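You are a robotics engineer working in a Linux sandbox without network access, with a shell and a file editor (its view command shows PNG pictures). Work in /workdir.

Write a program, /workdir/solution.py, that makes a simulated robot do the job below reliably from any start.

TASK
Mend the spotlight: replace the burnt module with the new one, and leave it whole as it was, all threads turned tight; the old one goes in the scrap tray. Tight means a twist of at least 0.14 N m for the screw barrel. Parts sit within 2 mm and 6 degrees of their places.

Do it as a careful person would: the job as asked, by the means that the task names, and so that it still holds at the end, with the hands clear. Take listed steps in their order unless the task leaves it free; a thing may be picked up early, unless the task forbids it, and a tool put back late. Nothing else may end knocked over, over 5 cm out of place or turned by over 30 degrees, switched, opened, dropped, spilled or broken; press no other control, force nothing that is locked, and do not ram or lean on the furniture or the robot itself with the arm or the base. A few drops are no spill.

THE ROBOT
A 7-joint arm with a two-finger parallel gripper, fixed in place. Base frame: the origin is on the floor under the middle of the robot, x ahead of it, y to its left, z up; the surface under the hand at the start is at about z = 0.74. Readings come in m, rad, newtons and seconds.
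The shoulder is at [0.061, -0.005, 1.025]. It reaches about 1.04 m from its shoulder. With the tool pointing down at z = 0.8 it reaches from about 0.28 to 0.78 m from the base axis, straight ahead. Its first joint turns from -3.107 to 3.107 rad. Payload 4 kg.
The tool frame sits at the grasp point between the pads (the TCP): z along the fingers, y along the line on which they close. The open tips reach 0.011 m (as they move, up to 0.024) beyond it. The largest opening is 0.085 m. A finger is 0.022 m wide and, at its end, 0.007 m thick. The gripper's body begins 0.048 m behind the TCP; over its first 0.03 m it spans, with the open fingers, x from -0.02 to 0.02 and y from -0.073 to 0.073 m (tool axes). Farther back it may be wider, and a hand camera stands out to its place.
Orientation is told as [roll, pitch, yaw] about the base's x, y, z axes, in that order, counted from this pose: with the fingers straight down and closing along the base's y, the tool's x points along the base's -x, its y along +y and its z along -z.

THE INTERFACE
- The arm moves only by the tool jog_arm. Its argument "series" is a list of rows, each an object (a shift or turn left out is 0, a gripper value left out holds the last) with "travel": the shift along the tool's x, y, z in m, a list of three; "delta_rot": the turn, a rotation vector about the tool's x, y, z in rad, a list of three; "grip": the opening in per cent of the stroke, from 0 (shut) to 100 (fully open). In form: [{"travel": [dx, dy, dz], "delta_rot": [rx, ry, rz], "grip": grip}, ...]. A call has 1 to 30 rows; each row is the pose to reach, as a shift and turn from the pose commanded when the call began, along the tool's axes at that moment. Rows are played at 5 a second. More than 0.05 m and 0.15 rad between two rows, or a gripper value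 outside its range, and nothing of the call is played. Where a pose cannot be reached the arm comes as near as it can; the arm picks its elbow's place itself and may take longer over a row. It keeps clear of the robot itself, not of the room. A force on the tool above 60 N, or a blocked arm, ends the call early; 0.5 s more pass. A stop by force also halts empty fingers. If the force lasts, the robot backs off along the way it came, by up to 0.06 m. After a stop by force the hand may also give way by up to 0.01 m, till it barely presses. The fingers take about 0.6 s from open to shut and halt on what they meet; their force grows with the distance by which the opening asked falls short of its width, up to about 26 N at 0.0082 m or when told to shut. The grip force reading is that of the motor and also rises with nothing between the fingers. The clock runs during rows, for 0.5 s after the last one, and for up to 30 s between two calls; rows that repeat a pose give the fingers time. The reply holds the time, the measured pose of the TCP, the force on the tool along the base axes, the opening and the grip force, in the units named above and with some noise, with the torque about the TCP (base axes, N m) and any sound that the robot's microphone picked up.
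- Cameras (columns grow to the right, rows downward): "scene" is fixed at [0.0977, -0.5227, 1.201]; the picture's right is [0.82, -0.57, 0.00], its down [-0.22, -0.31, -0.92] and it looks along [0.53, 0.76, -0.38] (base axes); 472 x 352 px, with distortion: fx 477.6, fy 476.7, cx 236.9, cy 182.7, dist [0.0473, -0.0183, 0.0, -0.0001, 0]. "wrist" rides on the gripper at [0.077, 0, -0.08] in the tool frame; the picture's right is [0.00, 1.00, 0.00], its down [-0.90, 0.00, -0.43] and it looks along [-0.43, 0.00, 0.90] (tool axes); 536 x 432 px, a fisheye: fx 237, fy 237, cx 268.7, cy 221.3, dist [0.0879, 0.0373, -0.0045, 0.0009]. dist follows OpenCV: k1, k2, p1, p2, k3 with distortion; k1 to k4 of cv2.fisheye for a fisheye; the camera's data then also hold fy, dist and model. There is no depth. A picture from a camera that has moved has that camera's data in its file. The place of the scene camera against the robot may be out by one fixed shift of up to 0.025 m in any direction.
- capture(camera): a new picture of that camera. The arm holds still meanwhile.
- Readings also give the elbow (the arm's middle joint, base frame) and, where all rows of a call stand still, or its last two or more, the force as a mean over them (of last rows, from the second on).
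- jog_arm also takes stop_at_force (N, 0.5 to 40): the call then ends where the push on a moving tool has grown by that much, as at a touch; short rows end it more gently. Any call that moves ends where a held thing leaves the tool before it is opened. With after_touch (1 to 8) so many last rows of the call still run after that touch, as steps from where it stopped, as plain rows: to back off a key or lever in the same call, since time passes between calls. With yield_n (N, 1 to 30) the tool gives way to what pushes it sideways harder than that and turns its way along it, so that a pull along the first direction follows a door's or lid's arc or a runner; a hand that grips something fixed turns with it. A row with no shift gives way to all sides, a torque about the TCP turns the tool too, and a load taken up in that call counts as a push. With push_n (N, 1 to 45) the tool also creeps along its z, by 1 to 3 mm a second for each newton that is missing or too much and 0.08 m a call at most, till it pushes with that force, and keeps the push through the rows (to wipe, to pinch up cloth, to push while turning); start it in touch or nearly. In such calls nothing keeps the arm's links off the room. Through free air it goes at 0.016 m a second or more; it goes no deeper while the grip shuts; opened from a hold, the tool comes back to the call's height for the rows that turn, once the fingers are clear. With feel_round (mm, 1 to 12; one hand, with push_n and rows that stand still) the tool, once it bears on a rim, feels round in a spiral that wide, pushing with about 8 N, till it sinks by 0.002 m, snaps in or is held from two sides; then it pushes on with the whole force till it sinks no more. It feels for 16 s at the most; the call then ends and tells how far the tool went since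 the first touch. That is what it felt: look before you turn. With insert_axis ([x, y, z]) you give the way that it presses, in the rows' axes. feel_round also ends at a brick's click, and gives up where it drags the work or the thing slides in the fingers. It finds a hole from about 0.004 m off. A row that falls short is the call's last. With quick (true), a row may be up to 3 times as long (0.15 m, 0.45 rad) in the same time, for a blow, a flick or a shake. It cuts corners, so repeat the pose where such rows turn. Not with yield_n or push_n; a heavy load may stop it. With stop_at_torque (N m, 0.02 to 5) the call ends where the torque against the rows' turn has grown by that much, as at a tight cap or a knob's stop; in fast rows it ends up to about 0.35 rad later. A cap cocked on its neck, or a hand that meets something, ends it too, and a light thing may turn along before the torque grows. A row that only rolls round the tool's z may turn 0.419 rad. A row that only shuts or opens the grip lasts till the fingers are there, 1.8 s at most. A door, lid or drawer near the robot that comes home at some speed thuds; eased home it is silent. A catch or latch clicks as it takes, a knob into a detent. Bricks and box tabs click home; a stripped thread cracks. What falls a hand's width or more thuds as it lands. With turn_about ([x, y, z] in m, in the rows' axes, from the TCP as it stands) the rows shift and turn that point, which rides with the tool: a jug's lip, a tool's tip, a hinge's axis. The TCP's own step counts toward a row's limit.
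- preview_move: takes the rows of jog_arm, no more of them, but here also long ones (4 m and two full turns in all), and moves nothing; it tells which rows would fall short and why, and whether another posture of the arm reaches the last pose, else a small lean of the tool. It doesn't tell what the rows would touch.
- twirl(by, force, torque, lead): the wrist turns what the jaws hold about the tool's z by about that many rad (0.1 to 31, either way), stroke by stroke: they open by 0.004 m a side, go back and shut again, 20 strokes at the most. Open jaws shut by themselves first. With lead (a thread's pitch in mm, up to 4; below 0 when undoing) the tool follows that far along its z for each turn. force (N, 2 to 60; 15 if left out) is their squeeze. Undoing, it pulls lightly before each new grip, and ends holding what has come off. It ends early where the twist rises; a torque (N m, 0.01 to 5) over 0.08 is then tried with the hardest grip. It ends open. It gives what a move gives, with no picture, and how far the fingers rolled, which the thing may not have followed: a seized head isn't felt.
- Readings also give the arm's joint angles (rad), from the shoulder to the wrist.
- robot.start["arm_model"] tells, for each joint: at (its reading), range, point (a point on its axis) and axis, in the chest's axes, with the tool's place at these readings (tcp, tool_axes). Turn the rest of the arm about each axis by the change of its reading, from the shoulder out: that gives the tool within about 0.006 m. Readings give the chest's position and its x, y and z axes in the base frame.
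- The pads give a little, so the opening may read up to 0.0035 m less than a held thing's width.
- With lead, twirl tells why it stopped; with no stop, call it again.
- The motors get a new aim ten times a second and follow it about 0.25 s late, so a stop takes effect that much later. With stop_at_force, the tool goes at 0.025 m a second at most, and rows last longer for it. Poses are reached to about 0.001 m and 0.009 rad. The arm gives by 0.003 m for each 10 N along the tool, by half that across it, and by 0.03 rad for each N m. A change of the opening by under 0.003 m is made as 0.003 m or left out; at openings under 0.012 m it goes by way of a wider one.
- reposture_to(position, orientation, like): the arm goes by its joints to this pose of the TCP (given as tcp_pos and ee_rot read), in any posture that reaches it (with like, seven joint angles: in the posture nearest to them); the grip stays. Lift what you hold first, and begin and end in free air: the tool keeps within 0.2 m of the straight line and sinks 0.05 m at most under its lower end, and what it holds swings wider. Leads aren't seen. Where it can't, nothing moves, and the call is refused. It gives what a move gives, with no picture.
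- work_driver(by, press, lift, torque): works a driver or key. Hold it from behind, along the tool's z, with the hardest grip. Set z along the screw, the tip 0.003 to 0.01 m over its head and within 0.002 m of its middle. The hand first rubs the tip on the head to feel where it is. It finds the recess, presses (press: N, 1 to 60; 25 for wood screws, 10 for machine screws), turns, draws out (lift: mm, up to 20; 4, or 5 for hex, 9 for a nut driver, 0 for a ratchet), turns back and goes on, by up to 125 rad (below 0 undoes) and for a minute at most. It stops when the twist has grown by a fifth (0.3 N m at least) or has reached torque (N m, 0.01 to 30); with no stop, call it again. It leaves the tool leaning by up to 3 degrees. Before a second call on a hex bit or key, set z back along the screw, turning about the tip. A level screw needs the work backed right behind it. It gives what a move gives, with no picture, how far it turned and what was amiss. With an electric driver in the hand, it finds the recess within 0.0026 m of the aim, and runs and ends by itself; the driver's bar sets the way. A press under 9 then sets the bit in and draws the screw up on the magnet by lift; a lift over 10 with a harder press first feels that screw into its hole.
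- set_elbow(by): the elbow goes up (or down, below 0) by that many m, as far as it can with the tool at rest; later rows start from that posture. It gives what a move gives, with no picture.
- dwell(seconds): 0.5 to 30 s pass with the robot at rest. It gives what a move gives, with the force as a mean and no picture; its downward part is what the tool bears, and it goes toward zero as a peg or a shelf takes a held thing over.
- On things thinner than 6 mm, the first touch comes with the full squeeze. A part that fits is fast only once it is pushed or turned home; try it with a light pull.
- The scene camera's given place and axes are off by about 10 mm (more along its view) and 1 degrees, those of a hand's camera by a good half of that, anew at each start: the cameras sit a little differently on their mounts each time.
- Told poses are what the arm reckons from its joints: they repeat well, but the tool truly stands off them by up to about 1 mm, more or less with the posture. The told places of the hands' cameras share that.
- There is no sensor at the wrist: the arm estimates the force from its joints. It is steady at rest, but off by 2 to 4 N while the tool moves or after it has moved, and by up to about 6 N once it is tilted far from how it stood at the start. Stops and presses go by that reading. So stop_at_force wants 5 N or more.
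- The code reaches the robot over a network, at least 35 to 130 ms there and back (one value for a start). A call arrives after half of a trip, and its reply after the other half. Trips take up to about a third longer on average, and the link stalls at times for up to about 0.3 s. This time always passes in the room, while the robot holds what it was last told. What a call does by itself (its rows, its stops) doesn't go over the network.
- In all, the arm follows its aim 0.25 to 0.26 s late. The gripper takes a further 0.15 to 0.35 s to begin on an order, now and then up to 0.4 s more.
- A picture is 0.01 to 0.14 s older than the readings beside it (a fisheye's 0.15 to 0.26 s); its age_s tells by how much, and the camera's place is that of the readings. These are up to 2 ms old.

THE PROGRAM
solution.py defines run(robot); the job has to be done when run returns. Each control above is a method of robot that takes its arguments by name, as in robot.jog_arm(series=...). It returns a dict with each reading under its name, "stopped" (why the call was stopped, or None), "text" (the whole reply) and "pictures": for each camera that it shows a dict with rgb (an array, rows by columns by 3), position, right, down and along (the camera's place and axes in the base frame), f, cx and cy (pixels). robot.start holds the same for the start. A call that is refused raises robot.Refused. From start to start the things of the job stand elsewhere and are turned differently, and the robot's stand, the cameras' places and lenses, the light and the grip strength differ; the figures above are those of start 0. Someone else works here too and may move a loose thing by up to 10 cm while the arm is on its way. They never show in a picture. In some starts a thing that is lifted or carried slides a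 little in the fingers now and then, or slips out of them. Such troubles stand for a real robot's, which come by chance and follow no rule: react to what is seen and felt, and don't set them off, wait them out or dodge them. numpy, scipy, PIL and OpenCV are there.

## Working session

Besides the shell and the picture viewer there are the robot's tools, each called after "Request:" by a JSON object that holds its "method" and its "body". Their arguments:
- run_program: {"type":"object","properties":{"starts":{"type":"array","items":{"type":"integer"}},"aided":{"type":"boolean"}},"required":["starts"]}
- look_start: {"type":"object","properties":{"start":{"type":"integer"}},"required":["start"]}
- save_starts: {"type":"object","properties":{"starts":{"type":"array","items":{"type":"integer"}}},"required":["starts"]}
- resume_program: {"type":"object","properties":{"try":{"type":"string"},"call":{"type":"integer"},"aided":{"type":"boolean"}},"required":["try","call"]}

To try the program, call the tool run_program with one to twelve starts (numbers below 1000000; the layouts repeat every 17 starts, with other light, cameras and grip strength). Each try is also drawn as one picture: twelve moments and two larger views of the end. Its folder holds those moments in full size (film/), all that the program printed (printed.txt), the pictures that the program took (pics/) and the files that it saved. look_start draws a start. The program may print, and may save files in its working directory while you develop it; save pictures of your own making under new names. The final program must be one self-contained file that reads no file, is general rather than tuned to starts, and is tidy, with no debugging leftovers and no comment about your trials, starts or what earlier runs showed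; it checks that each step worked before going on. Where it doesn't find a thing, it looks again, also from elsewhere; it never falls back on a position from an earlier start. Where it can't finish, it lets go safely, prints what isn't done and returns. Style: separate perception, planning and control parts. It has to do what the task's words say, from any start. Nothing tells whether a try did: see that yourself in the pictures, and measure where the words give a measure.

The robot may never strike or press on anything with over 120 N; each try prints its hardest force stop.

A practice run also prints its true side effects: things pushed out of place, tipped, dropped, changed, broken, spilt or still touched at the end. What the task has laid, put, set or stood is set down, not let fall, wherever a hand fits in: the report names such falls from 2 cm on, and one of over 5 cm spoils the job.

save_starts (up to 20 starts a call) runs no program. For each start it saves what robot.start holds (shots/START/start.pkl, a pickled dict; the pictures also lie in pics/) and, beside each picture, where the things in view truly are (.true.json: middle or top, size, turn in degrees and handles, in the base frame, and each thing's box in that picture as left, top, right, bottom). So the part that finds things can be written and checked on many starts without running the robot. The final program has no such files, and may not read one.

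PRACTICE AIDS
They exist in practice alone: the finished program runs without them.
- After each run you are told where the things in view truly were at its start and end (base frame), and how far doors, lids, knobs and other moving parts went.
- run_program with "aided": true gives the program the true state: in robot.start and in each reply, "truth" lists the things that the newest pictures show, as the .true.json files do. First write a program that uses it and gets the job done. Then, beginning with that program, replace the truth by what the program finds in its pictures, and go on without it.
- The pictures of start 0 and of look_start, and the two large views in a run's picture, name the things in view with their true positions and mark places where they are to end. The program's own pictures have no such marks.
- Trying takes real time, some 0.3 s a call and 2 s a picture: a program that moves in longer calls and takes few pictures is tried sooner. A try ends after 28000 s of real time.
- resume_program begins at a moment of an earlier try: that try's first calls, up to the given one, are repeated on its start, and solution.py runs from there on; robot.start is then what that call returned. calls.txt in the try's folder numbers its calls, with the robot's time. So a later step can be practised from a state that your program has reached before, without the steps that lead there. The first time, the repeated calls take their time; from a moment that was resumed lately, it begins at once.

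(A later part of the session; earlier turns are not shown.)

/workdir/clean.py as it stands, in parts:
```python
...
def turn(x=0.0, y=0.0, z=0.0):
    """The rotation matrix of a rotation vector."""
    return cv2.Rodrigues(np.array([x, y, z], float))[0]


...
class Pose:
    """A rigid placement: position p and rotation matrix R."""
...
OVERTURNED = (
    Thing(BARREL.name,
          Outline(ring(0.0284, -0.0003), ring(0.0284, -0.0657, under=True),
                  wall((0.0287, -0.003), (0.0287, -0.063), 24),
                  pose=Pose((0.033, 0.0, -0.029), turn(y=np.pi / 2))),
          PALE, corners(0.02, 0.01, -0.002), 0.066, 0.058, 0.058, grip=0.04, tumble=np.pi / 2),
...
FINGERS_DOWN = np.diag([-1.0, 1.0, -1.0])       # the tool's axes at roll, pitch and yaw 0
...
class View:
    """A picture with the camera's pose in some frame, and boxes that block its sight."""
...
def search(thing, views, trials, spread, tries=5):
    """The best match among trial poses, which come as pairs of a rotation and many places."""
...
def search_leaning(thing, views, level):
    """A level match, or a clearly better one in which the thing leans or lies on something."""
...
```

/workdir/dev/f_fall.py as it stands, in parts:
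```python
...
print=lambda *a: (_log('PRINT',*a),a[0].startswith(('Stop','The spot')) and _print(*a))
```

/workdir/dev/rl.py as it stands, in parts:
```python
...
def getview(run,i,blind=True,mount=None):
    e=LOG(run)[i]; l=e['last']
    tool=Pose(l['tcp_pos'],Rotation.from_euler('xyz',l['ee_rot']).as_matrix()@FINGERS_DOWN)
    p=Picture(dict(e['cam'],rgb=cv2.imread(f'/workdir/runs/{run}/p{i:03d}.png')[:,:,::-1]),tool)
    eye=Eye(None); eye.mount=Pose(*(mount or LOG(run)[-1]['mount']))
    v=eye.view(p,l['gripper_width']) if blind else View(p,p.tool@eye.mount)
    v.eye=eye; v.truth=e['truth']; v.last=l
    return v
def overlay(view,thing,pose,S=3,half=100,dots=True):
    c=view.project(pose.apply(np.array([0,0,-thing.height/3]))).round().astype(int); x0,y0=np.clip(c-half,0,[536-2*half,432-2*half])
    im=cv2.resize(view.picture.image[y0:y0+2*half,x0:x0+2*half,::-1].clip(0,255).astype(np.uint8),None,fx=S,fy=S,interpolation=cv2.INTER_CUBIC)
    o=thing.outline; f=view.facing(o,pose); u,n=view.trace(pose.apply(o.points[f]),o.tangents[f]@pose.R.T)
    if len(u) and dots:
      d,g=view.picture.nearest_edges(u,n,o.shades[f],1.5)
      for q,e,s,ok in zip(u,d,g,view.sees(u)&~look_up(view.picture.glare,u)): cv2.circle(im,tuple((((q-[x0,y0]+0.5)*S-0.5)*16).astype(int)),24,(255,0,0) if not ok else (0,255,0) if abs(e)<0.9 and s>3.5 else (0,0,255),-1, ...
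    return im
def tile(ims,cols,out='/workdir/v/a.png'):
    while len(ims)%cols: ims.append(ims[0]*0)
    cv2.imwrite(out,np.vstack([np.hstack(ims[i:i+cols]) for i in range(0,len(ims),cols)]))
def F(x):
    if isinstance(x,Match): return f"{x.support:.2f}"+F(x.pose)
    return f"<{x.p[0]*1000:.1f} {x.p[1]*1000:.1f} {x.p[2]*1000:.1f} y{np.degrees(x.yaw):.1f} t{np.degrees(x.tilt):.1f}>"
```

Request:
{"method": "run_program", "body": {"starts": [100,101,102,103,104,105,106,107,108,109,110,111], "aided": true}}

```text
start 100: the program ran to its end; ended at 943 s after 495 calls; force stops 0; side effects: none; picture: runs/045_start100/film.png
truly, at the start (base frame, m): module middle [0.652, 0.43, 0.759], turned -90.0 degrees; frosted lens middle [0.692, 0.23, 0.852], turned -90.0 degrees; screw barrel middle [0.692, 0.23, 0.829], turned -90.0 degrees; scrap tray top [0.603, 0.049, 0.744], turned -111.0 degrees
truly, at the end (base frame, m): module middle [0.692, 0.23, 0.814], turned -90.0 degrees; reflector cup middle [0.427, 0.269, 0.756], turned -5.0 degrees; frosted lens middle [0.532, 0.22, 0.746], turned -89.0 degrees; module clamp middle [0.692, 0.23, 0.821], turned -90.0 degrees; screw barrel middle [0.578, 0.326, 0.773], turned -87.0 degrees; burnt module middle [0.603, 0.05, 0.745], turned -90.0 degrees; scrap tray top [0.603, 0.049, 0.744], turned -111.0 degrees; spotlight body middle [0.692, 0.23, 0.784], turned -90.0 degrees; scrap tray middle [0.603, 0.049, 0.755], turned -111.0 degrees
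Stopping: the reflector cup couldn't be moved in 5 attempts.

start 101: the program ran to its end; ended at 751 s after 406 calls; force stops 0; side effects: none; picture: runs/045_start101/film.png
truly, at the start (base frame, m): module middle [0.652, 0.38, 0.759], turned -90.0 degrees; frosted lens middle [0.692, 0.18, 0.852], turned -90.0 degrees; screw barrel middle [0.692, 0.18, 0.829], turned -90.0 degrees; scrap tray top [0.585, -0.062, 0.744], turned -123.0 degrees
truly, at the end (base frame, m): module middle [0.693, 0.181, 0.814], turned -90.0 degrees; reflector cup middle [0.437, 0.189, 0.755], turned -58.0 degrees; frosted lens middle [0.578, 0.276, 0.746], turned -97.0 degrees; module clamp middle [0.693, 0.181, 0.821], turned -90.0 degrees; screw barrel middle [0.547, 0.156, 0.773], turned -89.0 degrees; burnt module middle [0.586, -0.061, 0.745], turned -90.0 degrees; scrap tray top [0.585, -0.062, 0.744], turned -124.0 degrees; spotlight body middle [0.693, 0.181, 0.784], turned -90.0 degrees; scrap tray middle [0.585, -0.062, 0.755], turned -124.0 degrees
Stopping: the reflector cup is nowhere in sight and in reach.

start 102: the program ran to its end; ended at 911 s after 530 calls; force stops 0; side effects: none; picture: runs/045_start102/film.png
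truly, at the start (base frame, m): module middle [0.602, 0.33, 0.759], turned -90.0 degrees; frosted lens middle [0.642, 0.13, 0.852], turned -90.0 degrees; screw barrel middle [0.642, 0.13, 0.829], turned -90.0 degrees; scrap tray top [0.549, -0.117, 0.744], turned -114.0 degrees; spotlight body middle [0.642, 0.13, 0.784], turned -90.0 degrees; leaflet middle [0.851, 0.18, 0.873], turned -94.0 degrees
truly, at the end (base frame, m): frosted lens middle [0.642, 0.131, 0.852], turned -85.0 degrees; screw barrel middle [0.642, 0.13, 0.829], turned -90.0 degrees; burnt module middle [0.549, -0.116, 0.745], turned -90.0 degrees; scrap tray top [0.549, -0.117, 0.744], turned -114.0 degrees; spotlight body middle [0.642, 0.13, 0.784], turned -91.0 degrees; leaflet middle [0.851, 0.18, 0.873], turned -94.0 degrees; scrap tray middle [0.549, -0.117, 0.755], turned -114.0 degrees
The spotlight is mended and tight, and the burnt module is in the scrap tray.

start 103: the program ran to its end; ended at 683 s after 453 calls; force stops 0; side effects: none; picture: runs/045_start103/film.png
truly, at the start (base frame, m): module middle [0.702, 0.23, 0.759], turned -90.0 degrees; frosted lens middle [0.742, 0.03, 0.852], turned -90.0 degrees; screw barrel middle [0.742, 0.03, 0.829], turned -90.0 degrees; scrap tray top [0.642, -0.238, 0.744], turned -128.0 degrees
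truly, at the end (base frame, m): frosted lens middle [0.742, 0.03, 0.852], turned -69.0 degrees; screw barrel middle [0.742, 0.03, 0.829], turned -90.0 degrees; burnt module middle [0.642, -0.238, 0.745], turned -90.0 degrees; scrap tray top [0.642, -0.239, 0.744], turned -128.0 degrees; spotlight body middle [0.742, 0.03, 0.784], turned -91.0 degrees
The spotlight is mended and tight, and the burnt module is in the scrap tray.

start 104: the program ran to its end; ended at 677 s after 453 calls; force stops 0; side effects: none; picture: runs/045_start104/film.png
truly, at the start (base frame, m): module middle [0.552, 0.28, 0.759], turned -90.0 degrees; frosted lens middle [0.592, 0.08, 0.852], turned -90.0 degrees; screw barrel middle [0.592, 0.08, 0.829], turned -90.0 degrees; scrap tray top [0.573, -0.159, 0.744], turned -129.0 degrees
truly, at the end (base frame, m): frosted lens middle [0.592, 0.08, 0.852], turned -83.0 degrees; screw barrel middle [0.592, 0.08, 0.829], turned -9.0 degrees; burnt module middle [0.573, -0.159, 0.745], turned -90.0 degrees; scrap tray top [0.574, -0.159, 0.744], turned -129.0 degrees; spotlight body middle [0.592, 0.08, 0.784], turned -91.0 degrees; leaflet middle [0.785, 0.174, 0.873], turned -77.0 degrees; scrap tray middle [0.574, -0.159, 0.755], turned -129.0 degrees
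The spotlight is mended and tight, and the burnt module is in the scrap tray.

start 105: the program ran to its end; ended at 702 s after 451 calls; force stops 0; side effects: none; picture: runs/045_start105/film.png
truly, at the start (base frame, m): module middle [0.652, 0.28, 0.759], turned -90.0 degrees; frosted lens middle [0.692, 0.08, 0.852], turned -90.0 degrees; screw barrel middle [0.692, 0.08, 0.829], turned -90.0 degrees; scrap tray top [0.63, -0.174, 0.744], turned -61.0 degrees; spotlight body middle [0.692, 0.08, 0.784], turned -90.0 degrees
truly, at the end (base frame, m): frosted lens middle [0.692, 0.079, 0.852], turned -82.0 degrees; screw barrel middle [0.692, 0.08, 0.829], turned -89.0 degrees; burnt module middle [0.629, -0.174, 0.745], turned -90.0 degrees; scrap tray top [0.63, -0.175, 0.744], turned -61.0 degrees; spotlight body middle [0.692, 0.08, 0.784], turned -91.0 degrees; leaflet middle [0.917, 0.137, 0.873], turned -81.0 degrees
The spotlight is mended and tight, and the burnt module is in the scrap tray.

start 106: the program ran to its end; ended at 630 s after 432 calls; force stops 0; side effects: none; picture: runs/045_start106/film.png
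truly, at the start (base frame, m): module middle [0.602, 0.33, 0.759], turned -90.0 degrees; frosted lens middle [0.642, 0.13, 0.852], turned -90.0 degrees; screw barrel middle [0.642, 0.13, 0.829], turned -90.0 degrees; scrap tray top [0.612, -0.051, 0.744], turned -99.0 degrees; spotlight body middle [0.642, 0.13, 0.784], turned -90.0 degrees; scrap tray middle [0.612, -0.051, 0.755], turned -99.0 degrees
truly, at the end (base frame, m): frosted lens middle [0.641, 0.13, 0.852], turned -84.0 degrees; screw barrel middle [0.642, 0.13, 0.829], turned -90.0 degrees; burnt module middle [0.612, -0.051, 0.745], turned -90.0 degrees; scrap tray top [0.613, -0.051, 0.744], turned -99.0 degrees; spotlight body middle [0.642, 0.13, 0.784], turned -91.0 degrees; scrap tray middle [0.613, -0.051, 0.755], turned -99.0 degrees; leaflet middle [0.875, 0.213, 0.873], turned -75.0 degrees
The spotlight is mended and tight, and the burnt module is in the scrap tray.

start 107: the program ran to its end; ended at 645 s after 409 calls; force stops 0; side effects: none; picture: runs/045_start107/film.png
truly, at the start (base frame, m): module middle [0.602, 0.38, 0.759], turned -90.0 degrees; frosted lens middle [0.642, 0.18, 0.852], turned -90.0 degrees; screw barrel middle [0.642, 0.18, 0.829], turned -90.0 degrees; scrap tray top [0.607, -0.08, 0.744], turned -124.0 degrees; scrap tray middle [0.607, -0.08, 0.755], turned -124.0 degrees; spotlight body middle [0.642, 0.18, 0.784], turned -90.0 degrees; bulb body middle [0.602, -0.312, 0.78], turned 0.0 degrees; leaflet middle [0.869, 0.056, 0.873], turned -81.0 degrees
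truly, at the end (base frame, m): module middle [0.642, 0.181, 0.814], turned -90.0 degrees; reflector cup middle [0.51, 0.057, 0.756], turned -81.0 degrees; frosted lens middle [0.395, 0.081, 0.746], turned 41.0 degrees; module clamp middle [0.642, 0.181, 0.821], turned -91.0 degrees; screw barrel middle [0.497, 0.155, 0.773], turned -90.0 degrees; burnt module middle [0.607, -0.079, 0.745], turned -90.0 degrees; scrap tray top [0.607, -0.08, 0.744], turned -124.0 degrees; spotlight body middle [0.642, 0.181, 0.784], turned -91.0 degrees; scrap tray middle [0.607, -0.08, 0.755], turned -124.0 degrees; leaflet middle [0.869, 0.056, 0.873], turned -81.0 degrees
Stopping: the reflector cup doesn't come upright.

start 108: the program ran to its end; ended at 870 s after 542 calls; force stops 0; side effects: none; picture: runs/045_start108/film.png
truly, at the start (base frame, m): module middle [0.602, 0.38, 0.759], turned -90.0 degrees; frosted lens middle [0.642, 0.18, 0.852], turned -90.0 degrees; screw barrel middle [0.642, 0.18, 0.829], turned -90.0 degrees; scrap tray top [0.65, 0.024, 0.744], turned -91.0 degrees; bulb body middle [0.602, -0.312, 0.78], turned 0.0 degrees; bulb body middle [0.602, -0.39, 0.78], turned 0.0 degrees; bulb driver middle [0.687, -0.312, 0.761], turned -90.0 degrees; bulb body middle [0.602, -0.468, 0.78], turned 0.0 degrees; bulb driver middle [0.687, -0.39, 0.761], turned -90.0 degrees; bulb driver middle [0.687, -0.468, 0.761], turned -90.0 degrees; scrap tray middle [0.65, 0.024, 0.755], turned -91.0 degrees
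truly, at the end (base frame, m): frosted lens middle [0.642, 0.181, 0.852], turned -178.0 degrees; screw barrel middle [0.642, 0.18, 0.829], turned -89.0 degrees; burnt module middle [0.65, 0.024, 0.745], turned -90.0 degrees; scrap tray top [0.65, 0.024, 0.744], turned -91.0 degrees; spotlight body middle [0.642, 0.18, 0.784], turned -91.0 degrees; scrap tray middle [0.65, 0.024, 0.755], turned -91.0 degrees; leaflet middle [0.89, 0.114, 0.873], turned -85.0 degrees
The spotlight is mended and tight, and the burnt module is in the scrap tray.

start 109: the program ran to its end; ended at 595 s after 417 calls; force stops 0; side effects: none; picture: runs/045_start109/film.png
truly, at the start (base frame, m): module middle [0.652, 0.43, 0.759], turned -90.0 degrees; frosted lens middle [0.692, 0.23, 0.852], turned -90.0 degrees; screw barrel middle [0.692, 0.23, 0.829], turned -90.0 degrees; scrap tray top [0.66, 0.014, 0.744], turned -69.0 degrees
truly, at the end (base frame, m): frosted lens middle [0.692, 0.23, 0.852], turned -90.0 degrees; screw barrel middle [0.692, 0.23, 0.829], turned -90.0 degrees; burnt module middle [0.66, 0.014, 0.745], turned -90.0 degrees; scrap tray top [0.661, 0.014, 0.744], turned -69.0 degrees; spotlight body middle [0.692, 0.23, 0.784], turned -91.0 degrees; scrap tray middle [0.661, 0.014, 0.755], turned -69.0 degrees; leaflet middle [0.901, 0.344, 0.873], turned -78.0 degrees
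The spotlight is mended and tight, and the burnt module is in the scrap tray.

start 110: the program ran to its end; ended at 611 s after 410 calls; force stops 0; side effects: none; picture: runs/045_start110/film.png
truly, at the start (base frame, m): module middle [0.602, 0.331, 0.759], turned -89.0 degrees; frosted lens middle [0.642, 0.13, 0.852], turned -90.0 degrees; screw barrel middle [0.642, 0.13, 0.829], turned -90.0 degrees; scrap tray top [0.753, -0.115, 0.744], turned -91.0 degrees; spotlight body middle [0.642, 0.13, 0.784], turned -90.0 degrees; leaflet middle [0.855, 0.206, 0.873], turned -101.0 degrees
truly, at the end (base frame, m): frosted lens middle [0.641, 0.131, 0.852], turned -91.0 degrees; screw barrel middle [0.642, 0.13, 0.829], turned -90.0 degrees; burnt module middle [0.753, -0.116, 0.745], turned -90.0 degrees; scrap tray top [0.754, -0.115, 0.744], turned -91.0 degrees; spotlight body middle [0.642, 0.13, 0.784], turned -91.0 degrees; leaflet middle [0.855, 0.206, 0.873], turned -101.0 degrees
The spotlight is mended and tight, and the burnt module is in the scrap tray.

start 111: the program ran to its end; ended at 799 s after 516 calls; force stops 0; side effects: none; picture: runs/045_start111/film.png
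truly, at the start (base frame, m): module middle [0.652, 0.28, 0.759], turned -90.0 degrees; frosted lens middle [0.692, 0.08, 0.852], turned -90.0 degrees; screw barrel middle [0.692, 0.08, 0.829], turned -90.0 degrees; scrap tray top [0.7, -0.128, 0.744], turned -128.0 degrees; spotlight body middle [0.692, 0.08, 0.784], turned -90.0 degrees; scrap tray middle [0.7, -0.128, 0.755], turned -128.0 degrees
truly, at the end (base frame, m): frosted lens middle [0.692, 0.08, 0.852], turned 107.0 degrees; screw barrel middle [0.692, 0.08, 0.829], turned 78.0 degrees; burnt module middle [0.701, -0.129, 0.745], turned -89.0 degrees; scrap tray top [0.702, -0.129, 0.744], turned -127.0 degrees; spotlight body middle [0.692, 0.08, 0.784], turned -91.0 degrees; scrap tray middle [0.702, -0.129, 0.755], turned -127.0 degrees
The spotlight is mended and tight, and the burnt module is in the scrap tray.
```

```bash
cd /workdir && for s in 100 101 102 103 104 105 106 107 108 109 110 111; do echo "== $s"; grep -E '!! (DROP|TUMBLED|RAISE|CRASH)' runs/045_start$s/log.txt | grep -v 'forced drop' | sed 's/  */ /g' | cut -c1-170; done
```

```text
== 100
 228.2 c149 !! DROP module clamp step 3 from [0.4424 0.0833 0.8635] ([0.438, 0.077, 0.744], 0) lamp [0.6925 0.2302]
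 391.1 c273 !! DROP reflector cup step 7 from [0.5582 0.2498 0.8857] ([0.523, 0.374, 0.755], 180) lamp [0.6923 0.2309]
 498.0 c318 !! TUMBLED reflector cup ([0.427, 0.097, 0.755], 58)
 600.3 c353 !! RAISE confirm the reflector cup doesn't sit where it was put
 709.4 c398 !! RAISE confirm the reflector cup doesn't sit where it was put
 822.0 c445 !! RAISE confirm the reflector cup doesn't sit where it was put
 932.8 c488 !! RAISE confirm the reflector cup doesn't sit where it was put
 932.8 c488 !! RAISE move the reflector cup couldn't be moved in 5 attempts
== 101
 275.3 c189 !! DROP new module step 5 from [0.6574 0.3355 0.8607] ([0.683, 0.384, 0.746], 17) lamp [0.6923 0.1809]
 318.9 c218 !! RAISE lower nothing bears the new module
 435.5 c299 !! DROP reflector cup step 7 from [0.6922 0.1199 0.8866] ([0.685, 0.037, 0.756], 58) lamp [0.6921 0.1814]
 577.3 c354 !! RAISE confirm the reflector cup doesn't sit where it was put
 740.5 c399 !! RAISE locate the reflector cup is nowhere in sight and in reach
== 102
 236.1 c162 !! DROP burnt module step 4 from [0.6419 0.1299 0.8604] ([0.642, 0.13, 0.814], 0) lamp [0.642 0.1302]
 363.1 c262 !! DROP reflector cup step 7 from [0.5174 0.1413 0.8862] ([0.447, 0.163, 0.756], 58) lamp [0.6422 0.1303]
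 467.6 c288 !! RAISE locate the screw barrel is in the way
 700.6 c389 !! TUMBLED reflector cup ([0.389, -0.007, 0.756], 0)
== 103
 280.1 c193 !! DROP new module step 5 from [0.7291 0.0451 0.8612] ([0.713, 0.149, 0.741], 0) lamp [0.7418 0.0304]
 375.8 c268 !! DROP reflector cup step 7 from [0.5219 0.0962 0.826 ] ([0.501, 0.096, 0.756], 58) lamp [0.7417 0.0305]
 477.3 c314 !! TUMBLED reflector cup ([0.471, -0.11, 0.756], 0)
== 104
 147.8 c91 !! DROP frosted lens step 1 from [0.5926 0.0807 0.8946] ([0.593, 0.08, 0.852], 0) lamp [0.5925 0.0807]
 421.8 c308 !! DROP screw barrel step 9 from [0.5361 0.0339 0.9312] ([0.507, 0.182, 0.769], 90) lamp [0.5921 0.0805]
 526.6 c359 !! TUMBLED screw barrel ([0.447, -0.032, 0.773], 0)
== 105
 316.4 c216 !! DROP module clamp step 6 from [0.6854 0.0167 0.862 ] ([0.63, 0.002, 0.744], 0) lamp [0.6916 0.0808]
 390.4 c266 !! DROP reflector cup step 7 from [0.4714 0.1461 0.8871] ([0.431, 0.15, 0.756], 58) lamp [0.6916 0.0811]
 489.7 c312 !! TUMBLED reflector cup ([0.451, -0.161, 0.756], 0)
== 106
 217.2 c139 !! DROP module clamp step 3 from [0.6423 0.1308 0.8623] ([0.642, 0.13, 0.822], 0) lamp [0.6423 0.1306]
 385.5 c267 !! DROP reflector cup step 7 from [0.4231 0.1959 0.887 ] ([0.396, 0.2, 0.755], 0) lamp [0.6418 0.1301]
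== 107
 335.0 c237 !! DROP reflector cup step 7 from [0.6166 0.1067 0.8864] ([0.51, 0.057, 0.756], 58) lamp [0.6421 0.1807]
 629.5 c402 !! RAISE fetch the reflector cup doesn't come upright
== 108
 158.1 c91 !! DROP frosted lens step 1 from [0.5273 0.2142 0.8931] ([0.562, 0.207, 0.747], 0) lamp [0.6418 0.1808]
 228.2 c140 !! DROP reflector cup step 2 from [0.4961 0.0094 0.8862] ([0.552, 0.126, 0.756], 58) lamp [0.6411 0.1808]
 367.4 c204 !! RAISE confirm the reflector cup doesn't sit where it was put
 376.0 c211 !! RAISE locate the screw barrel is in the way
 503.1 c280 !! TUMBLED reflector cup ([0.484, -0.077, 0.756], 0)
== 109
 319.5 c222 !! DROP module clamp step 6 from [0.6765 0.1518 0.8618] ([0.658, 0.134, 0.744], 0) lamp [0.6915 0.2298]
 385.2 c273 !! DROP reflector cup step 7 from [0.4711 0.2948 0.8252] ([0.472, 0.296, 0.755], 0) lamp [0.6916 0.2296]
== 110
 288.6 c191 !! DROP new module step 5 from [0.6023 0.3306 0.8609] ([0.602, 0.33, 0.759], 0) lamp [0.6414 0.1305]
 354.7 c241 !! DROP module clamp step 6 from [0.5167 0.1404 0.8635] ([0.428, 0.185, 0.744], 0) lamp [0.6419 0.1306]
== 111
 387.9 c277 !! DROP frosted lens step 8 from [0.6923 0.0177 0.8936] ([0.594, -0.159, 0.746], 0) lamp [0.6927 0.08 ]
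 464.9 c330 !! DROP screw barrel step 9 from [0.6365 0.032 0.9314] ([0.461, 0.036, 0.773], 180) lamp [0.6927 0.08 ]
 560.4 c378 !! TUMBLED screw barrel ([0.547, -0.037, 0.769], 90)
 646.3 c422 !! TUMBLED screw barrel ([0.549, -0.034, 0.773], 0)
```

```bash
cd /workdir && cat > dev/seg.sh <<'EOF'
#!/bin/sh
awk -v a=$2 -v b=$3 '{c=substr($2,2)+0} c>=a && c<=b' /workdir/runs/$1/log.txt | grep -v -E 'notice_moves|0\.1200 \(|-> 0\.00<0\.0|look_twice|search_leaning.* (1\.00|0\.9.)<.*->' | sed 's/  */ /g; s/(\.\.)//g; s/reflector //; s/frosted //; s/screw //; s/ T \[[^]]*\]//; s/jog_arm //' | cut -c1-${4:-170}
EOF
chmod +x dev/seg.sh; dev/seg.sh 045_start100 322 353; echo; dev/seg.sh 045_start107 244 290
```

```text
 505.5 c323 = search_level cup (v98 v99) <427.6 109.6 771.4 y-90.0 t0.0> 0.3500 -> 0.32<709.8 233.1 773.6 y-90.0 t0.0>
 505.5 c323 = search_leaning cup (v98 v99) 0.32<709.8 233.1 773.6 y-90.0 t0.0> -> 0.32<709.8 233.1 773.6 y-90.0 t0.0>
 505.5 c323 = search_level cup (v98 v99) <427.6 109.6 789.0 y-90.0 t0.0> 0.3500 -> 0.38<688.8 229.9 797.2 y-90.0 t0.0>
 505.5 c323 = search_leaning cup (v98 v99) 0.38<688.8 229.9 797.2 y-90.0 t0.0> -> 0.38<688.8 229.9 797.2 y-90.0 t0.0>
 505.5 c323 = search_level cup (v98 v99) <427.6 109.6 783.4 y-90.0 t0.0> 0.3500 -> 0.00<602.5 344.2 783.4 y172.5 t0.0>
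 505.5 c323 = search_leaning cup (v98 v99) 0.00<602.5 344.2 783.4 y172.5 t0.0> -> 0.00<602.5 344.2 783.4 y172.5 t0.0>
 505.5 c323 = search_level cup (v98 v99) <427.6 109.6 801.0 y-90.0 t0.0> 0.3500 -> 0.26<677.6 221.7 800.2 y135.8 t0.0>
 505.5 c323 = search_leaning cup (v98 v99) 0.26<677.6 221.7 800.2 y135.8 t0.0> -> 0.26<677.6 221.7 800.2 y135.8 t0.0>
 505.5 c323 = search_level cup (v98 v99) <427.6 109.6 771.4 y-90.0 t0.0> 0.3500 -> 0.20<724.6 219.2 766.7 y-90.0 t0.0>
 505.5 c323 = search_leaning cup (v98 v99) 0.20<724.6 219.2 766.7 y-90.0 t0.0> -> 0.79<719.3 225.2 768.7 y-90.4 t45.4>
 505.5 c323 = search_level cup (v98 v99) <427.6 109.6 789.0 y-90.0 t0.0> 0.3500 -> 0.25<712.7 222.4 790.0 y-90.0 t0.0>
 505.5 c323 = search_leaning cup (v98 v99) 0.25<712.7 222.4 790.0 y-90.0 t0.0> -> 0.25<712.7 222.4 790.0 y-90.0 t0.0>
 505.5 c323 > sight cup <719.3 225.2 768.7 y-90.4 t45.4>
 539.0 c325 = sight -> (None v100)
 545.6 c330 = search_level cup (v101 v102) <427.6 109.6 771.4 y-90.0 t0.0> 0.3500 -> 0.42<695.2 228.2 786.8 y-90.0 t0.0>
 545.6 c330 = search_leaning cup (v101 v102) 0.42<695.2 228.2 786.8 y-90.0 t0.0> -> 0.42<695.2 228.2 786.8 y-90.0 t0.0>
 545.6 c330 = search_level cup (v101 v102) <427.6 109.6 789.0 y-90.0 t0.0> 0.3500 -> 0.41<690.0 231.1 800.9 y-90.0 t0.0>
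 545.6 c330 = search_leaning cup (v101 v102) 0.41<690.0 231.1 800.9 y-90.0 t0.0> -> 0.41<690.0 231.1 800.9 y-90.0 t0.0>
 545.6 c330 = search_level cup (v101 v102) <427.6 109.6 783.4 y-90.0 t0.0> 0.3500 -> 0.74<425.8 89.2 777.6 y-93.2 t0.0>
 545.6 c330 = search_leaning cup (v101 v102) 0.74<425.8 89.2 777.6 y-93.2 t0.0> -> 0.74<425.8 89.2 777.6 y-93.2 t0.0>
 545.6 c330 = search_level cup (v101 v102) <427.6 109.6 801.0 y-90.0 t0.0> 0.3500 -> 0.37<672.8 220.5 794.3 y-173.7 t0.0>
 545.6 c330 = search_leaning cup (v101 v102) 0.37<672.8 220.5 794.3 y-173.7 t0.0> -> 0.37<672.8 220.5 794.3 y-173.7 t0.0>
 545.6 c330 = search_level cup (v101 v102) <427.6 109.6 771.4 y-90.0 t0.0> 0.3500 -> 0.27<727.4 271.4 769.0 y-90.0 t0.0>
 545.6 c330 = search_leaning cup (v101 v102) 0.27<727.4 271.4 769.0 y-90.0 t0.0> -> 0.27<727.4 271.4 769.0 y-90.0 t0.0>
 545.6 c330 = search_level cup (v101 v102) <427.6 109.6 789.0 y-90.0 t0.0> 0.3500 -> 0.25<720.9 272.2 781.4 y-90.0 t0.0>
 545.6 c330 = search_leaning cup (v101 v102) 0.25<720.9 272.2 781.4 y-90.0 t0.0> -> 0.25<720.9 272.2 781.4 y-90.0 t0.0>
 545.6 c330 > sight cup <425.8 89.2 777.6 y-93.2 t0.0>
 568.2 c332 = search_level cup (v103) <425.8 89.2 777.6 y-93.2 t0.0> 0.0200  -> 0.99<426.4 88.3 778.3 y-92.5 t0.0>
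 568.2 c332 = sight -> (<426.4 88.3 778.3 y-92.5 t0.0> v103)
 568.2 c332 = plan_grip cup <426.4 88.3 778.3 y-92.5 t0.0> -> <426.4 88.3 771.1 y-92.5 t180.0> o60
 573.1 c334 . {'stop_at_force': 10.0} [426.4 88.1 814.7] [-0.002, -0.005, -1.62] F [1.5, 0.0, -1.0] w 0.0609 0.1 
 573.1 c335 fit cup (v103 v104) <426.4 88.3 778.3 y-92.5 t0.0> -> 0.87<426.3 88.7 783.8 y-93.0 t0.0>
 573.1 c335 = search_leaning cup (v103 v104) 0.87<426.3 88.7 783.8 y-93.0 t0.0> -> 0.87<426.3 88.7 783.8 y-93.0 t0.0>
 573.1 c335 = locate -> (cup <426.3 88.7 783.8 y-93.0 t0.0>)
 573.1 c335 > reach_round cup <426.3 88.7 783.8 y-93.0 t0.0>
 573.1 c335 = plan_grip cup <426.3 88.7 783.8 y-93.0 t0.0> -> <426.3 88.7 776.6 y-93.0 t180.0> o60
 576.8 c337 . {'stop_at_force': 8.0} [426.2 88.6 776.4] [0.0, -0.005, -1.62] F [0.8, 0.5, 0.5] w 0.0609 0.1 
 576.8 c337 > shut_on cup <426.3 88.7 783.8 y-93.0 t0.0>
 578.7 c338 . {} [426.1 88.6 776.4] [-0.002, -0.005, -1.627] F [1.2, 0.6, 0.5] w 0.0461 36.9 
 578.7 c339 = find_in_hand p105 cup <0.2 0.0 -7.5 y-0.0 t179.8> -> (0.63<-8.0 0.5 10.8 y-0.1 t174.8> True)
 582.7 c342 = find_in_hand p106 cup <-8.0 0.5 10.8 y-0.1 t174.8> -> (0.47<-8.2 0.8 10.9 y-0.1 t174.9> False)
 582.7 c342 PRINT The cup is overturned and has to be righted.
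 582.7 c342 > park 
 582.7 c342 = plan_setting cup <-8.0 0.5 10.8 y-0.1 t174.8> <427.3 250.9 783.4 y-90.0 t0.0> [..] -> <427.3 250.9 783.4 y-90.0 t0.0>
 584.9 c344 = find_in_hand p107 cup <-8.0 0.5 10.8 y-0.1 t174.8> -> (0.51<-8.2 0.7 10.7 y-0.2 t174.8> False)
 584.9 c344 > line_up <427.3 250.9 783.4 y-90.0 t0.0> 0.0120
 591.3 c346 . {'stop_at_force': 10.0} [427. 257.8 815.8] [0.002, 0.091, -1.571] F [0.4, 0.9, 0.0] w 0.0461 37.1 
 591.3 c347 = find_in_hand p108 cup <-8.0 0.5 10.8 y-0.1 t174.8> -> (0.57<-8.0 0.4 10.6 y-0.1 t174.8> False)
 591.3 c347 = line_up -> v108
 591.3 c347 > lower <427.3 250.9 783.4 y-90.0 t0.0> 0.0300
 592.9 c348 . {'stop_at_force': 8.0} [426.4 258.1 802.8] [0.002, 0.091, -1.571] F [0.8, 0.9, -0.1] w 0.0461 36.6 
 597.6 c349 . {'stop_at_force': 6.0} [426.5 257.1 776.6] [0.002, 0.091, -1.571] F [-0.8, -0.7, 0.3] w 0.0461 36.3 stopped in row 21: the force on the tool changed by as m
 597.6 c350 = find_in_hand p109 cup <-8.0 0.5 10.8 y-0.1 t174.8> -> (0.65<-8.0 0.6 10.6 y-0.1 t174.8> False)
 597.6 c350 = lower -> -0.0182
 597.6 c350 > let_go 
 599.1 c351 . {} [426.6 258.5 776.6] [0.002, 0.091, -1.571] F [-0.6, -1.1, -0.2] w 0.06 0.1 
 599.1 c351 = let_go -> <427.0 250.1 765.1 y-89.9 t0.2>
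 599.1 c351 > confirm cup <427.0 250.1 765.1 y-89.9 t0.2> 0.0150
 600.3 c353 = search_level cup (v110) <427.0 250.1 765.1 y-89.9 t0.2> 0.0200  -> 0.54<430.5 249.7 764.4 y-90.6 t0.0>
 600.3 c353 !! RAISE confirm the cup doesn't sit where it was put
 600.3 c353 PRINT Trying again: the cup doesn't sit where it was put.
 600.3 c353 > recover 

 346.1 c247 = search_level cup (v74 v75) <616.6 106.7 771.1 y-90.0 t0.0> 0.3500 -> 0.50<529.9 274.2 761.1 y-90.0 t0.0>
 346.1 c247 = search_leaning cup (v74 v75) 0.50<529.9 274.2 761.1 y-90.0 t0.0> -> 0.50<529.9 274.2 761.1 y-90.0 t0.0>
 346.1 c247 = search_level cup (v74 v75) <616.6 106.7 789.0 y-90.0 t0.0> 0.3500 -> 0.48<532.9 271.2 771.5 y-90.0 t0.0>
 346.1 c247 = search_leaning cup (v74 v75) 0.48<532.9 271.2 771.5 y-90.0 t0.0> -> 0.48<532.9 271.2 771.5 y-90.0 t0.0>
 346.1 c247 = search_level cup (v74 v75) <616.6 106.7 783.1 y-90.0 t0.0> 0.3500 -> 0.79<528.4 274.9 777.4 y-17.9 t0.0>
 346.1 c247 = search_leaning cup (v74 v75) 0.79<528.4 274.9 777.4 y-17.9 t0.0> -> 0.91<518.9 272.5 775.3 y-14.3 t26.3>
 346.1 c247 > sight cup <518.9 272.5 775.3 y-14.3 t26.3>
 364.0 c249 = search_level cup (v76) <518.9 272.5 775.3 y-14.3 t26.3> 0.0200  -> 0.80<528.2 274.5 775.5 y120.1 t0.0>
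 364.0 c249 = search_leaning cup (v76) 0.80<528.2 274.5 775.5 y120.1 t0.0> -> 0.80<528.2 274.5 775.5 y120.1 t0.0>
 364.0 c249 = sight -> (<528.2 274.5 775.5 y120.1 t0.0> v76)
 364.0 c249 = plan_grip cup <528.2 274.5 775.5 y120.1 t0.0> -> <528.2 274.5 768.3 y-59.9 t180.0> o60
 369.9 c251 . {'stop_at_force': 10.0} [527.9 274. 811. ] [0.0, 0.0, -1.049] F [0.0, 1.4, 2.5] w 0.06 0.0 
 369.9 c252 fit cup (v76 v77) <528.2 274.5 775.5 y120.1 t0.0> -> 0.79<528.2 274.4 771.6 y117.7 t0.0>
 369.9 c252 = search_leaning cup (v76 v77) 0.79<528.2 274.4 771.6 y117.7 t0.0> -> 0.79<528.2 274.4 771.6 y117.7 t0.0>
 369.9 c252 = locate -> (cup <528.2 274.4 771.6 y117.7 t0.0>)
 369.9 c252 > reach_round cup <528.2 274.4 771.6 y117.7 t0.0>
 369.9 c252 = plan_grip cup <528.2 274.4 771.6 y117.7 t0.0> -> <528.2 274.4 764.3 y-62.3 t180.0> o60
 373.8 c254 . {'stop_at_force': 8.0} [528.2 273.7 763.2] [0.0, 0.0, -1.087] F [-1.0, -0.5, 3.5] w 0.06 0.2 
 373.8 c254 > shut_on cup <528.2 274.4 771.6 y117.7 t0.0>
 375.5 c255 . {} [528.1 273.8 764.4] [0.0, 0.0, -1.087] F [-0.9, -1.2, 2.1] w 0.0465 31.3 
 375.5 c256 = find_in_hand p78 cup <0.5 0.0 -7.2 y-180.0 t180.0> -> (0.82<2.8 0.1 -6.0 y-179.6 t178.2> True)
 379.2 c259 = find_in_hand p79 cup <2.8 0.1 -6.0 y-179.6 t178.2> -> (0.60<3.0 0.4 -5.8 y-179.4 t178.2> False)
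 379.2 c259 PRINT The cup is overturned and has to be righted.
 379.2 c259 > park 
 379.2 c259 = plan_setting cup <2.8 0.1 -6.0 y-179.6 t178.2> <437.1 50.7 783.1 y-90.0 t0.0> [..] -> <437.1 50.7 783.1 y-30.0 t0.0>
 382.7 c261 = find_in_hand p80 cup <2.8 0.1 -6.0 y-179.6 t178.2> -> (0.62<2.8 0.2 -5.7 y-179.4 t178.2> False)
 382.7 c261 = plan_setting cup <2.8 0.1 -6.0 y-179.6 t178.2> <392.1 80.7 783.1 y-90.0 t0.0> [..] -> <392.1 80.7 783.1 y-30.0 t0.0>
 384.7 c263 = find_in_hand p81 cup <2.8 0.1 -6.0 y-179.6 t178.2> -> (0.66<2.8 0.2 -5.8 y-179.5 t178.2> False)
 384.7 c263 > line_up <392.1 80.7 783.1 y-30.0 t0.0> 0.0120
 395.2 c265 . {'stop_at_force': 10.0} [388.8 81.7 797.7] [0.0, -0.028, 2.62] F [-1.0, 0.4, 2.5] w 0.0465 31.8 
 395.2 c266 = find_in_hand p82 cup <2.8 0.1 -6.0 y-179.6 t178.2> -> (0.69<2.9 -0.0 -5.5 y-179.3 t178.2> False)
 395.2 c266 = line_up -> v82
 395.2 c266 > lower <392.1 80.7 783.1 y-30.0 t0.0> 0.0300
 396.8 c267 . {'stop_at_force': 8.0} [389.5 82. 785.1] [0.0, -0.028, 2.62] F [-0.6, 1.8, 3.1] w 0.0465 32.0 
 400.5 c268 . {'stop_at_force': 6.0} [389.5 82.4 764.7] [-0.002, -0.026, 2.62] F [-0.8, -0.4, 2.3] w 0.0465 31.7 stopped in row 16: the force on the tool changed by as mu
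 400.5 c269 = find_in_hand p83 cup <2.8 0.1 -6.0 y-179.6 t178.2> -> (0.77<2.9 -0.1 -5.5 y-179.4 t178.2> False)
 400.5 c269 = lower -> -0.0125
 400.5 c269 > let_go 
 402.0 c270 . {} [389.5 82.4 764.7] [-0.001, -0.028, 2.62] F [-0.9, -0.4, 2.0] w 0.0603 0.1 
 402.0 c270 = let_go -> <392.0 80.8 770.6 y-30.3 t0.4>
 402.0 c270 > confirm cup <392.0 80.8 770.6 y-30.3 t0.4> 0.0150
 403.4 c272 = search_level cup (v84) <392.0 80.8 770.6 y-30.3 t0.4> 0.0200  -> 0.89<390.4 81.7 771.5 y-32.3 t0.0>
 403.4 c272 > pick cup
 403.4 c272 > locate cup
 403.4 c272 > sight cup <390.4 81.7 771.5 y-32.3 t0.0>
 411.2 c275 = search_level cup (v85) <390.4 81.7 771.5 y-32.3 t0.0> 0.0200  -> 0.75<388.4 81.9 772.1 y20.8 t0.0>
 411.2 c275 = sight -> (<388.4 81.9 772.1 y20.8 t0.0> v85)
 411.2 c275 = plan_grip cup <388.4 81.9 772.1 y20.8 t0.0> -> <388.4 81.9 764.8 y-159.2 t180.0> o60
 418.6 c277 . {'stop_at_force': 10.0} [388.5 81.6 807.3] [-0.001, -0.009, -2.775] F [-1.4, 0.3, 1.7] w 0.0603 0.0 
 418.6 c278 fit cup (v85 v86) <388.4 81.9 772.1 y20.8 t0.0> -> 0.76<388.6 81.9 771.3 y19.6 t0.0>
 418.6 c278 = locate -> (cup <388.6 81.9 771.3 y19.6 t0.0>)
 418.6 c278 > reach_round cup <388.6 81.9 771.3 y19.6 t0.0>
 418.6 c278 = plan_grip cup <388.6 81.9 771.3 y19.6 t0.0> -> <388.6 81.9 764.0 y-160.4 t180.0> o60
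 422.1 c280 . {'stop_at_force': 8.0} [388.3 81.6 763.4] [0.0, -0.005, -2.798] F [-1.2, 1.3, 1.8] w 0.0603 0.1 
 422.1 c280 > shut_on cup <388.6 81.9 771.3 y19.6 t0.0>
 423.7 c281 . {} [388.8 81.4 763.7] [0.0, -0.005, -2.798] F [-0.4, 1.6, 1.5] w 0.0468 31.7 
 423.7 c282 = find_in_hand p87 cup <-0.1 -0.0 -7.5 y-180.0 t179.6> -> (0.72<0.4 0.2 -3.7 y180.0 t179.3> True)
 427.2 c285 = find_in_hand p88 cup <0.4 0.2 -3.7 y180.0 t179.3> -> (0.78<1.0 0.0 -4.1 y179.9 t179.2> False)
 427.2 c285 PRINT The cup is overturned and has to be righted.
 427.2 c285 > park 
 427.2 c285 = plan_setting cup <0.4 0.2 -3.7 y180.0 t179.3> <437.1 50.7 783.1 y-90.0 t0.0> [..] -> <437.1 50.7 783.1 y-30.0 t0.0>
 431.4 c287 = find_in_hand p89 cup <0.4 0.2 -3.7 y180.0 t179.3> -> (0.68<0.9 0.3 -4.2 y-179.9 t179.2> False)
 431.4 c287 = plan_setting cup <0.4 0.2 -3.7 y180.0 t179.3> <392.1 80.7 783.1 y-90.0 t0.0> [..] -> <392.1 80.7 783.1 y-30.0 t0.0>
 433.4 c289 = find_in_hand p90 cup <0.4 0.2 -3.7 y180.0 t179.3> -> (0.65<0.9 0.3 -4.2 y-179.9 t179.2> False)
 433.4 c289 > line_up <392.1 80.7 783.1 y-30.0 t0.0> 0.0120
```

```bash
cd /workdir && cat > dev/p7.py <<'EOF'
exec(open('/workdir/dev/rl.py').read())
import re,dataclasses as dc
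LC=OVERTURNED[2]
def lying_cases(name='reflector cup',z=-7.3,pat='04[3-9]*'):
  cs=[]
  for f in sorted(glob.glob(f'/workdir/runs/{pat}/log.txt')):
    run=f.split('/')[-2]; L=open(f).read().splitlines(); h=None
    if run=='045_start107': continue
    for i,l in enumerate(L):
        if '> shut_on' in l: h=None; first=True
        m=re.search(r'find_in_hand +p(\d+) '+name+r' <(\S+) (\S+) (\S+) y(\S+) t(\S+)> -> (.*)',l)
        if m:
            if first and abs(float(m.group(4))-z)<2 and float(m.group(6))>170:
                h=Pose(np.array([float(m.group(j)) for j in (2,3,4)])/1000,FINGERS_DOWN@turn(z=np.radians(round(float(m.group(5))/90)*90)))
            if h: cs.append((run,int(m.group(1)),h,first,m.group(7)))
            first=False
  return cs
if __name__=='__main__' and sys.argv[0].endswith('p7.py'):
  cs=lying_cases(); ims=[]; seen=set()
  for k,(run,i,h,first,res) in enumerate(cs):
    print(run,i,F(h),res) if first else None
    if first and (run,round(h.yaw)) not in seen:
        seen.add((run,round(h.yaw)))
        for j in (i,cs[k+2][1]):
            v=getview(run,j); ims.append(overlay(View(v.picture,v.eye.mount),LC,h,S=2,half=85))
  tile(ims[:16],4)
EOF
python3 dev/p7.py
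```

```text
043_start100 44 <0.2 0.0 -7.2 y180.0 t180.0> (0.66<0.0 0.1 -9.8 y-179.7 t179.8> True)
043_start100 52 <0.1 0.0 -7.2 y180.0 t180.0> (0.66<-0.2 -0.1 -7.9 y-179.5 t179.9> False)
043_start100 61 <0.2 -0.0 -6.9 y-180.0 t180.0> (0.91<-8.2 -0.0 -5.5 y180.0 t163.2> True)
043_start100 69 <-0.1 0.0 -7.6 y-0.0 t180.0> (0.57<-0.3 -0.0 -7.4 y0.1 t179.9> False)
045_start100 90 <0.4 -0.0 -7.2 y-0.0 t180.0> (0.49<0.4 0.1 -7.0 y0.0 t179.9> False)
045_start100 105 <0.2 0.0 -7.5 y-0.0 t180.0> (0.63<-8.0 0.5 10.8 y-0.1 t174.8> True)
045_start100 121 <0.5 -0.0 -7.2 y-0.0 t180.0> (0.64<-6.2 0.3 7.0 y0.1 t176.2> True)
045_start100 138 <0.1 -0.0 -7.1 y-0.0 t180.0> (0.62<-6.8 0.3 8.4 y-0.1 t175.7> True)
045_start100 153 <-0.4 0.0 -6.8 y-0.0 t180.0> (0.61<-7.1 0.4 14.2 y-0.3 t169.5> True)
045_start101 106 <-0.1 -0.0 -7.0 y-180.0 t180.0> (0.64<-0.3 -0.1 -6.3 y-180.0 t179.8> False)
045_start102 117 <-0.3 -0.0 -7.5 y-0.0 t180.0> (0.79<5.0 -0.0 -8.4 y0.8 t167.3> True)
045_start103 87 <0.1 -0.0 -7.7 y-0.0 t180.0> (0.50<-0.2 -0.1 -8.4 y-0.1 t179.9> False)
045_start105 87 <0.8 -0.0 -7.7 y-0.0 t180.0> (0.66<8.4 -0.1 -8.5 y-0.2 t159.1> True)
045_start108 44 <0.2 -0.0 -6.7 y180.0 t180.0> (0.89<-7.6 -0.6 0.3 y179.8 t179.6> True)
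045_start108 52 <-0.7 0.0 -7.0 y-0.0 t180.0> (0.57<-1.0 -0.2 -6.8 y-0.1 t179.9> False)
045_start108 74 <-0.2 0.0 -7.5 y-0.0 t180.0> (0.65<-6.4 -0.8 7.9 y0.6 t174.7> True)
```

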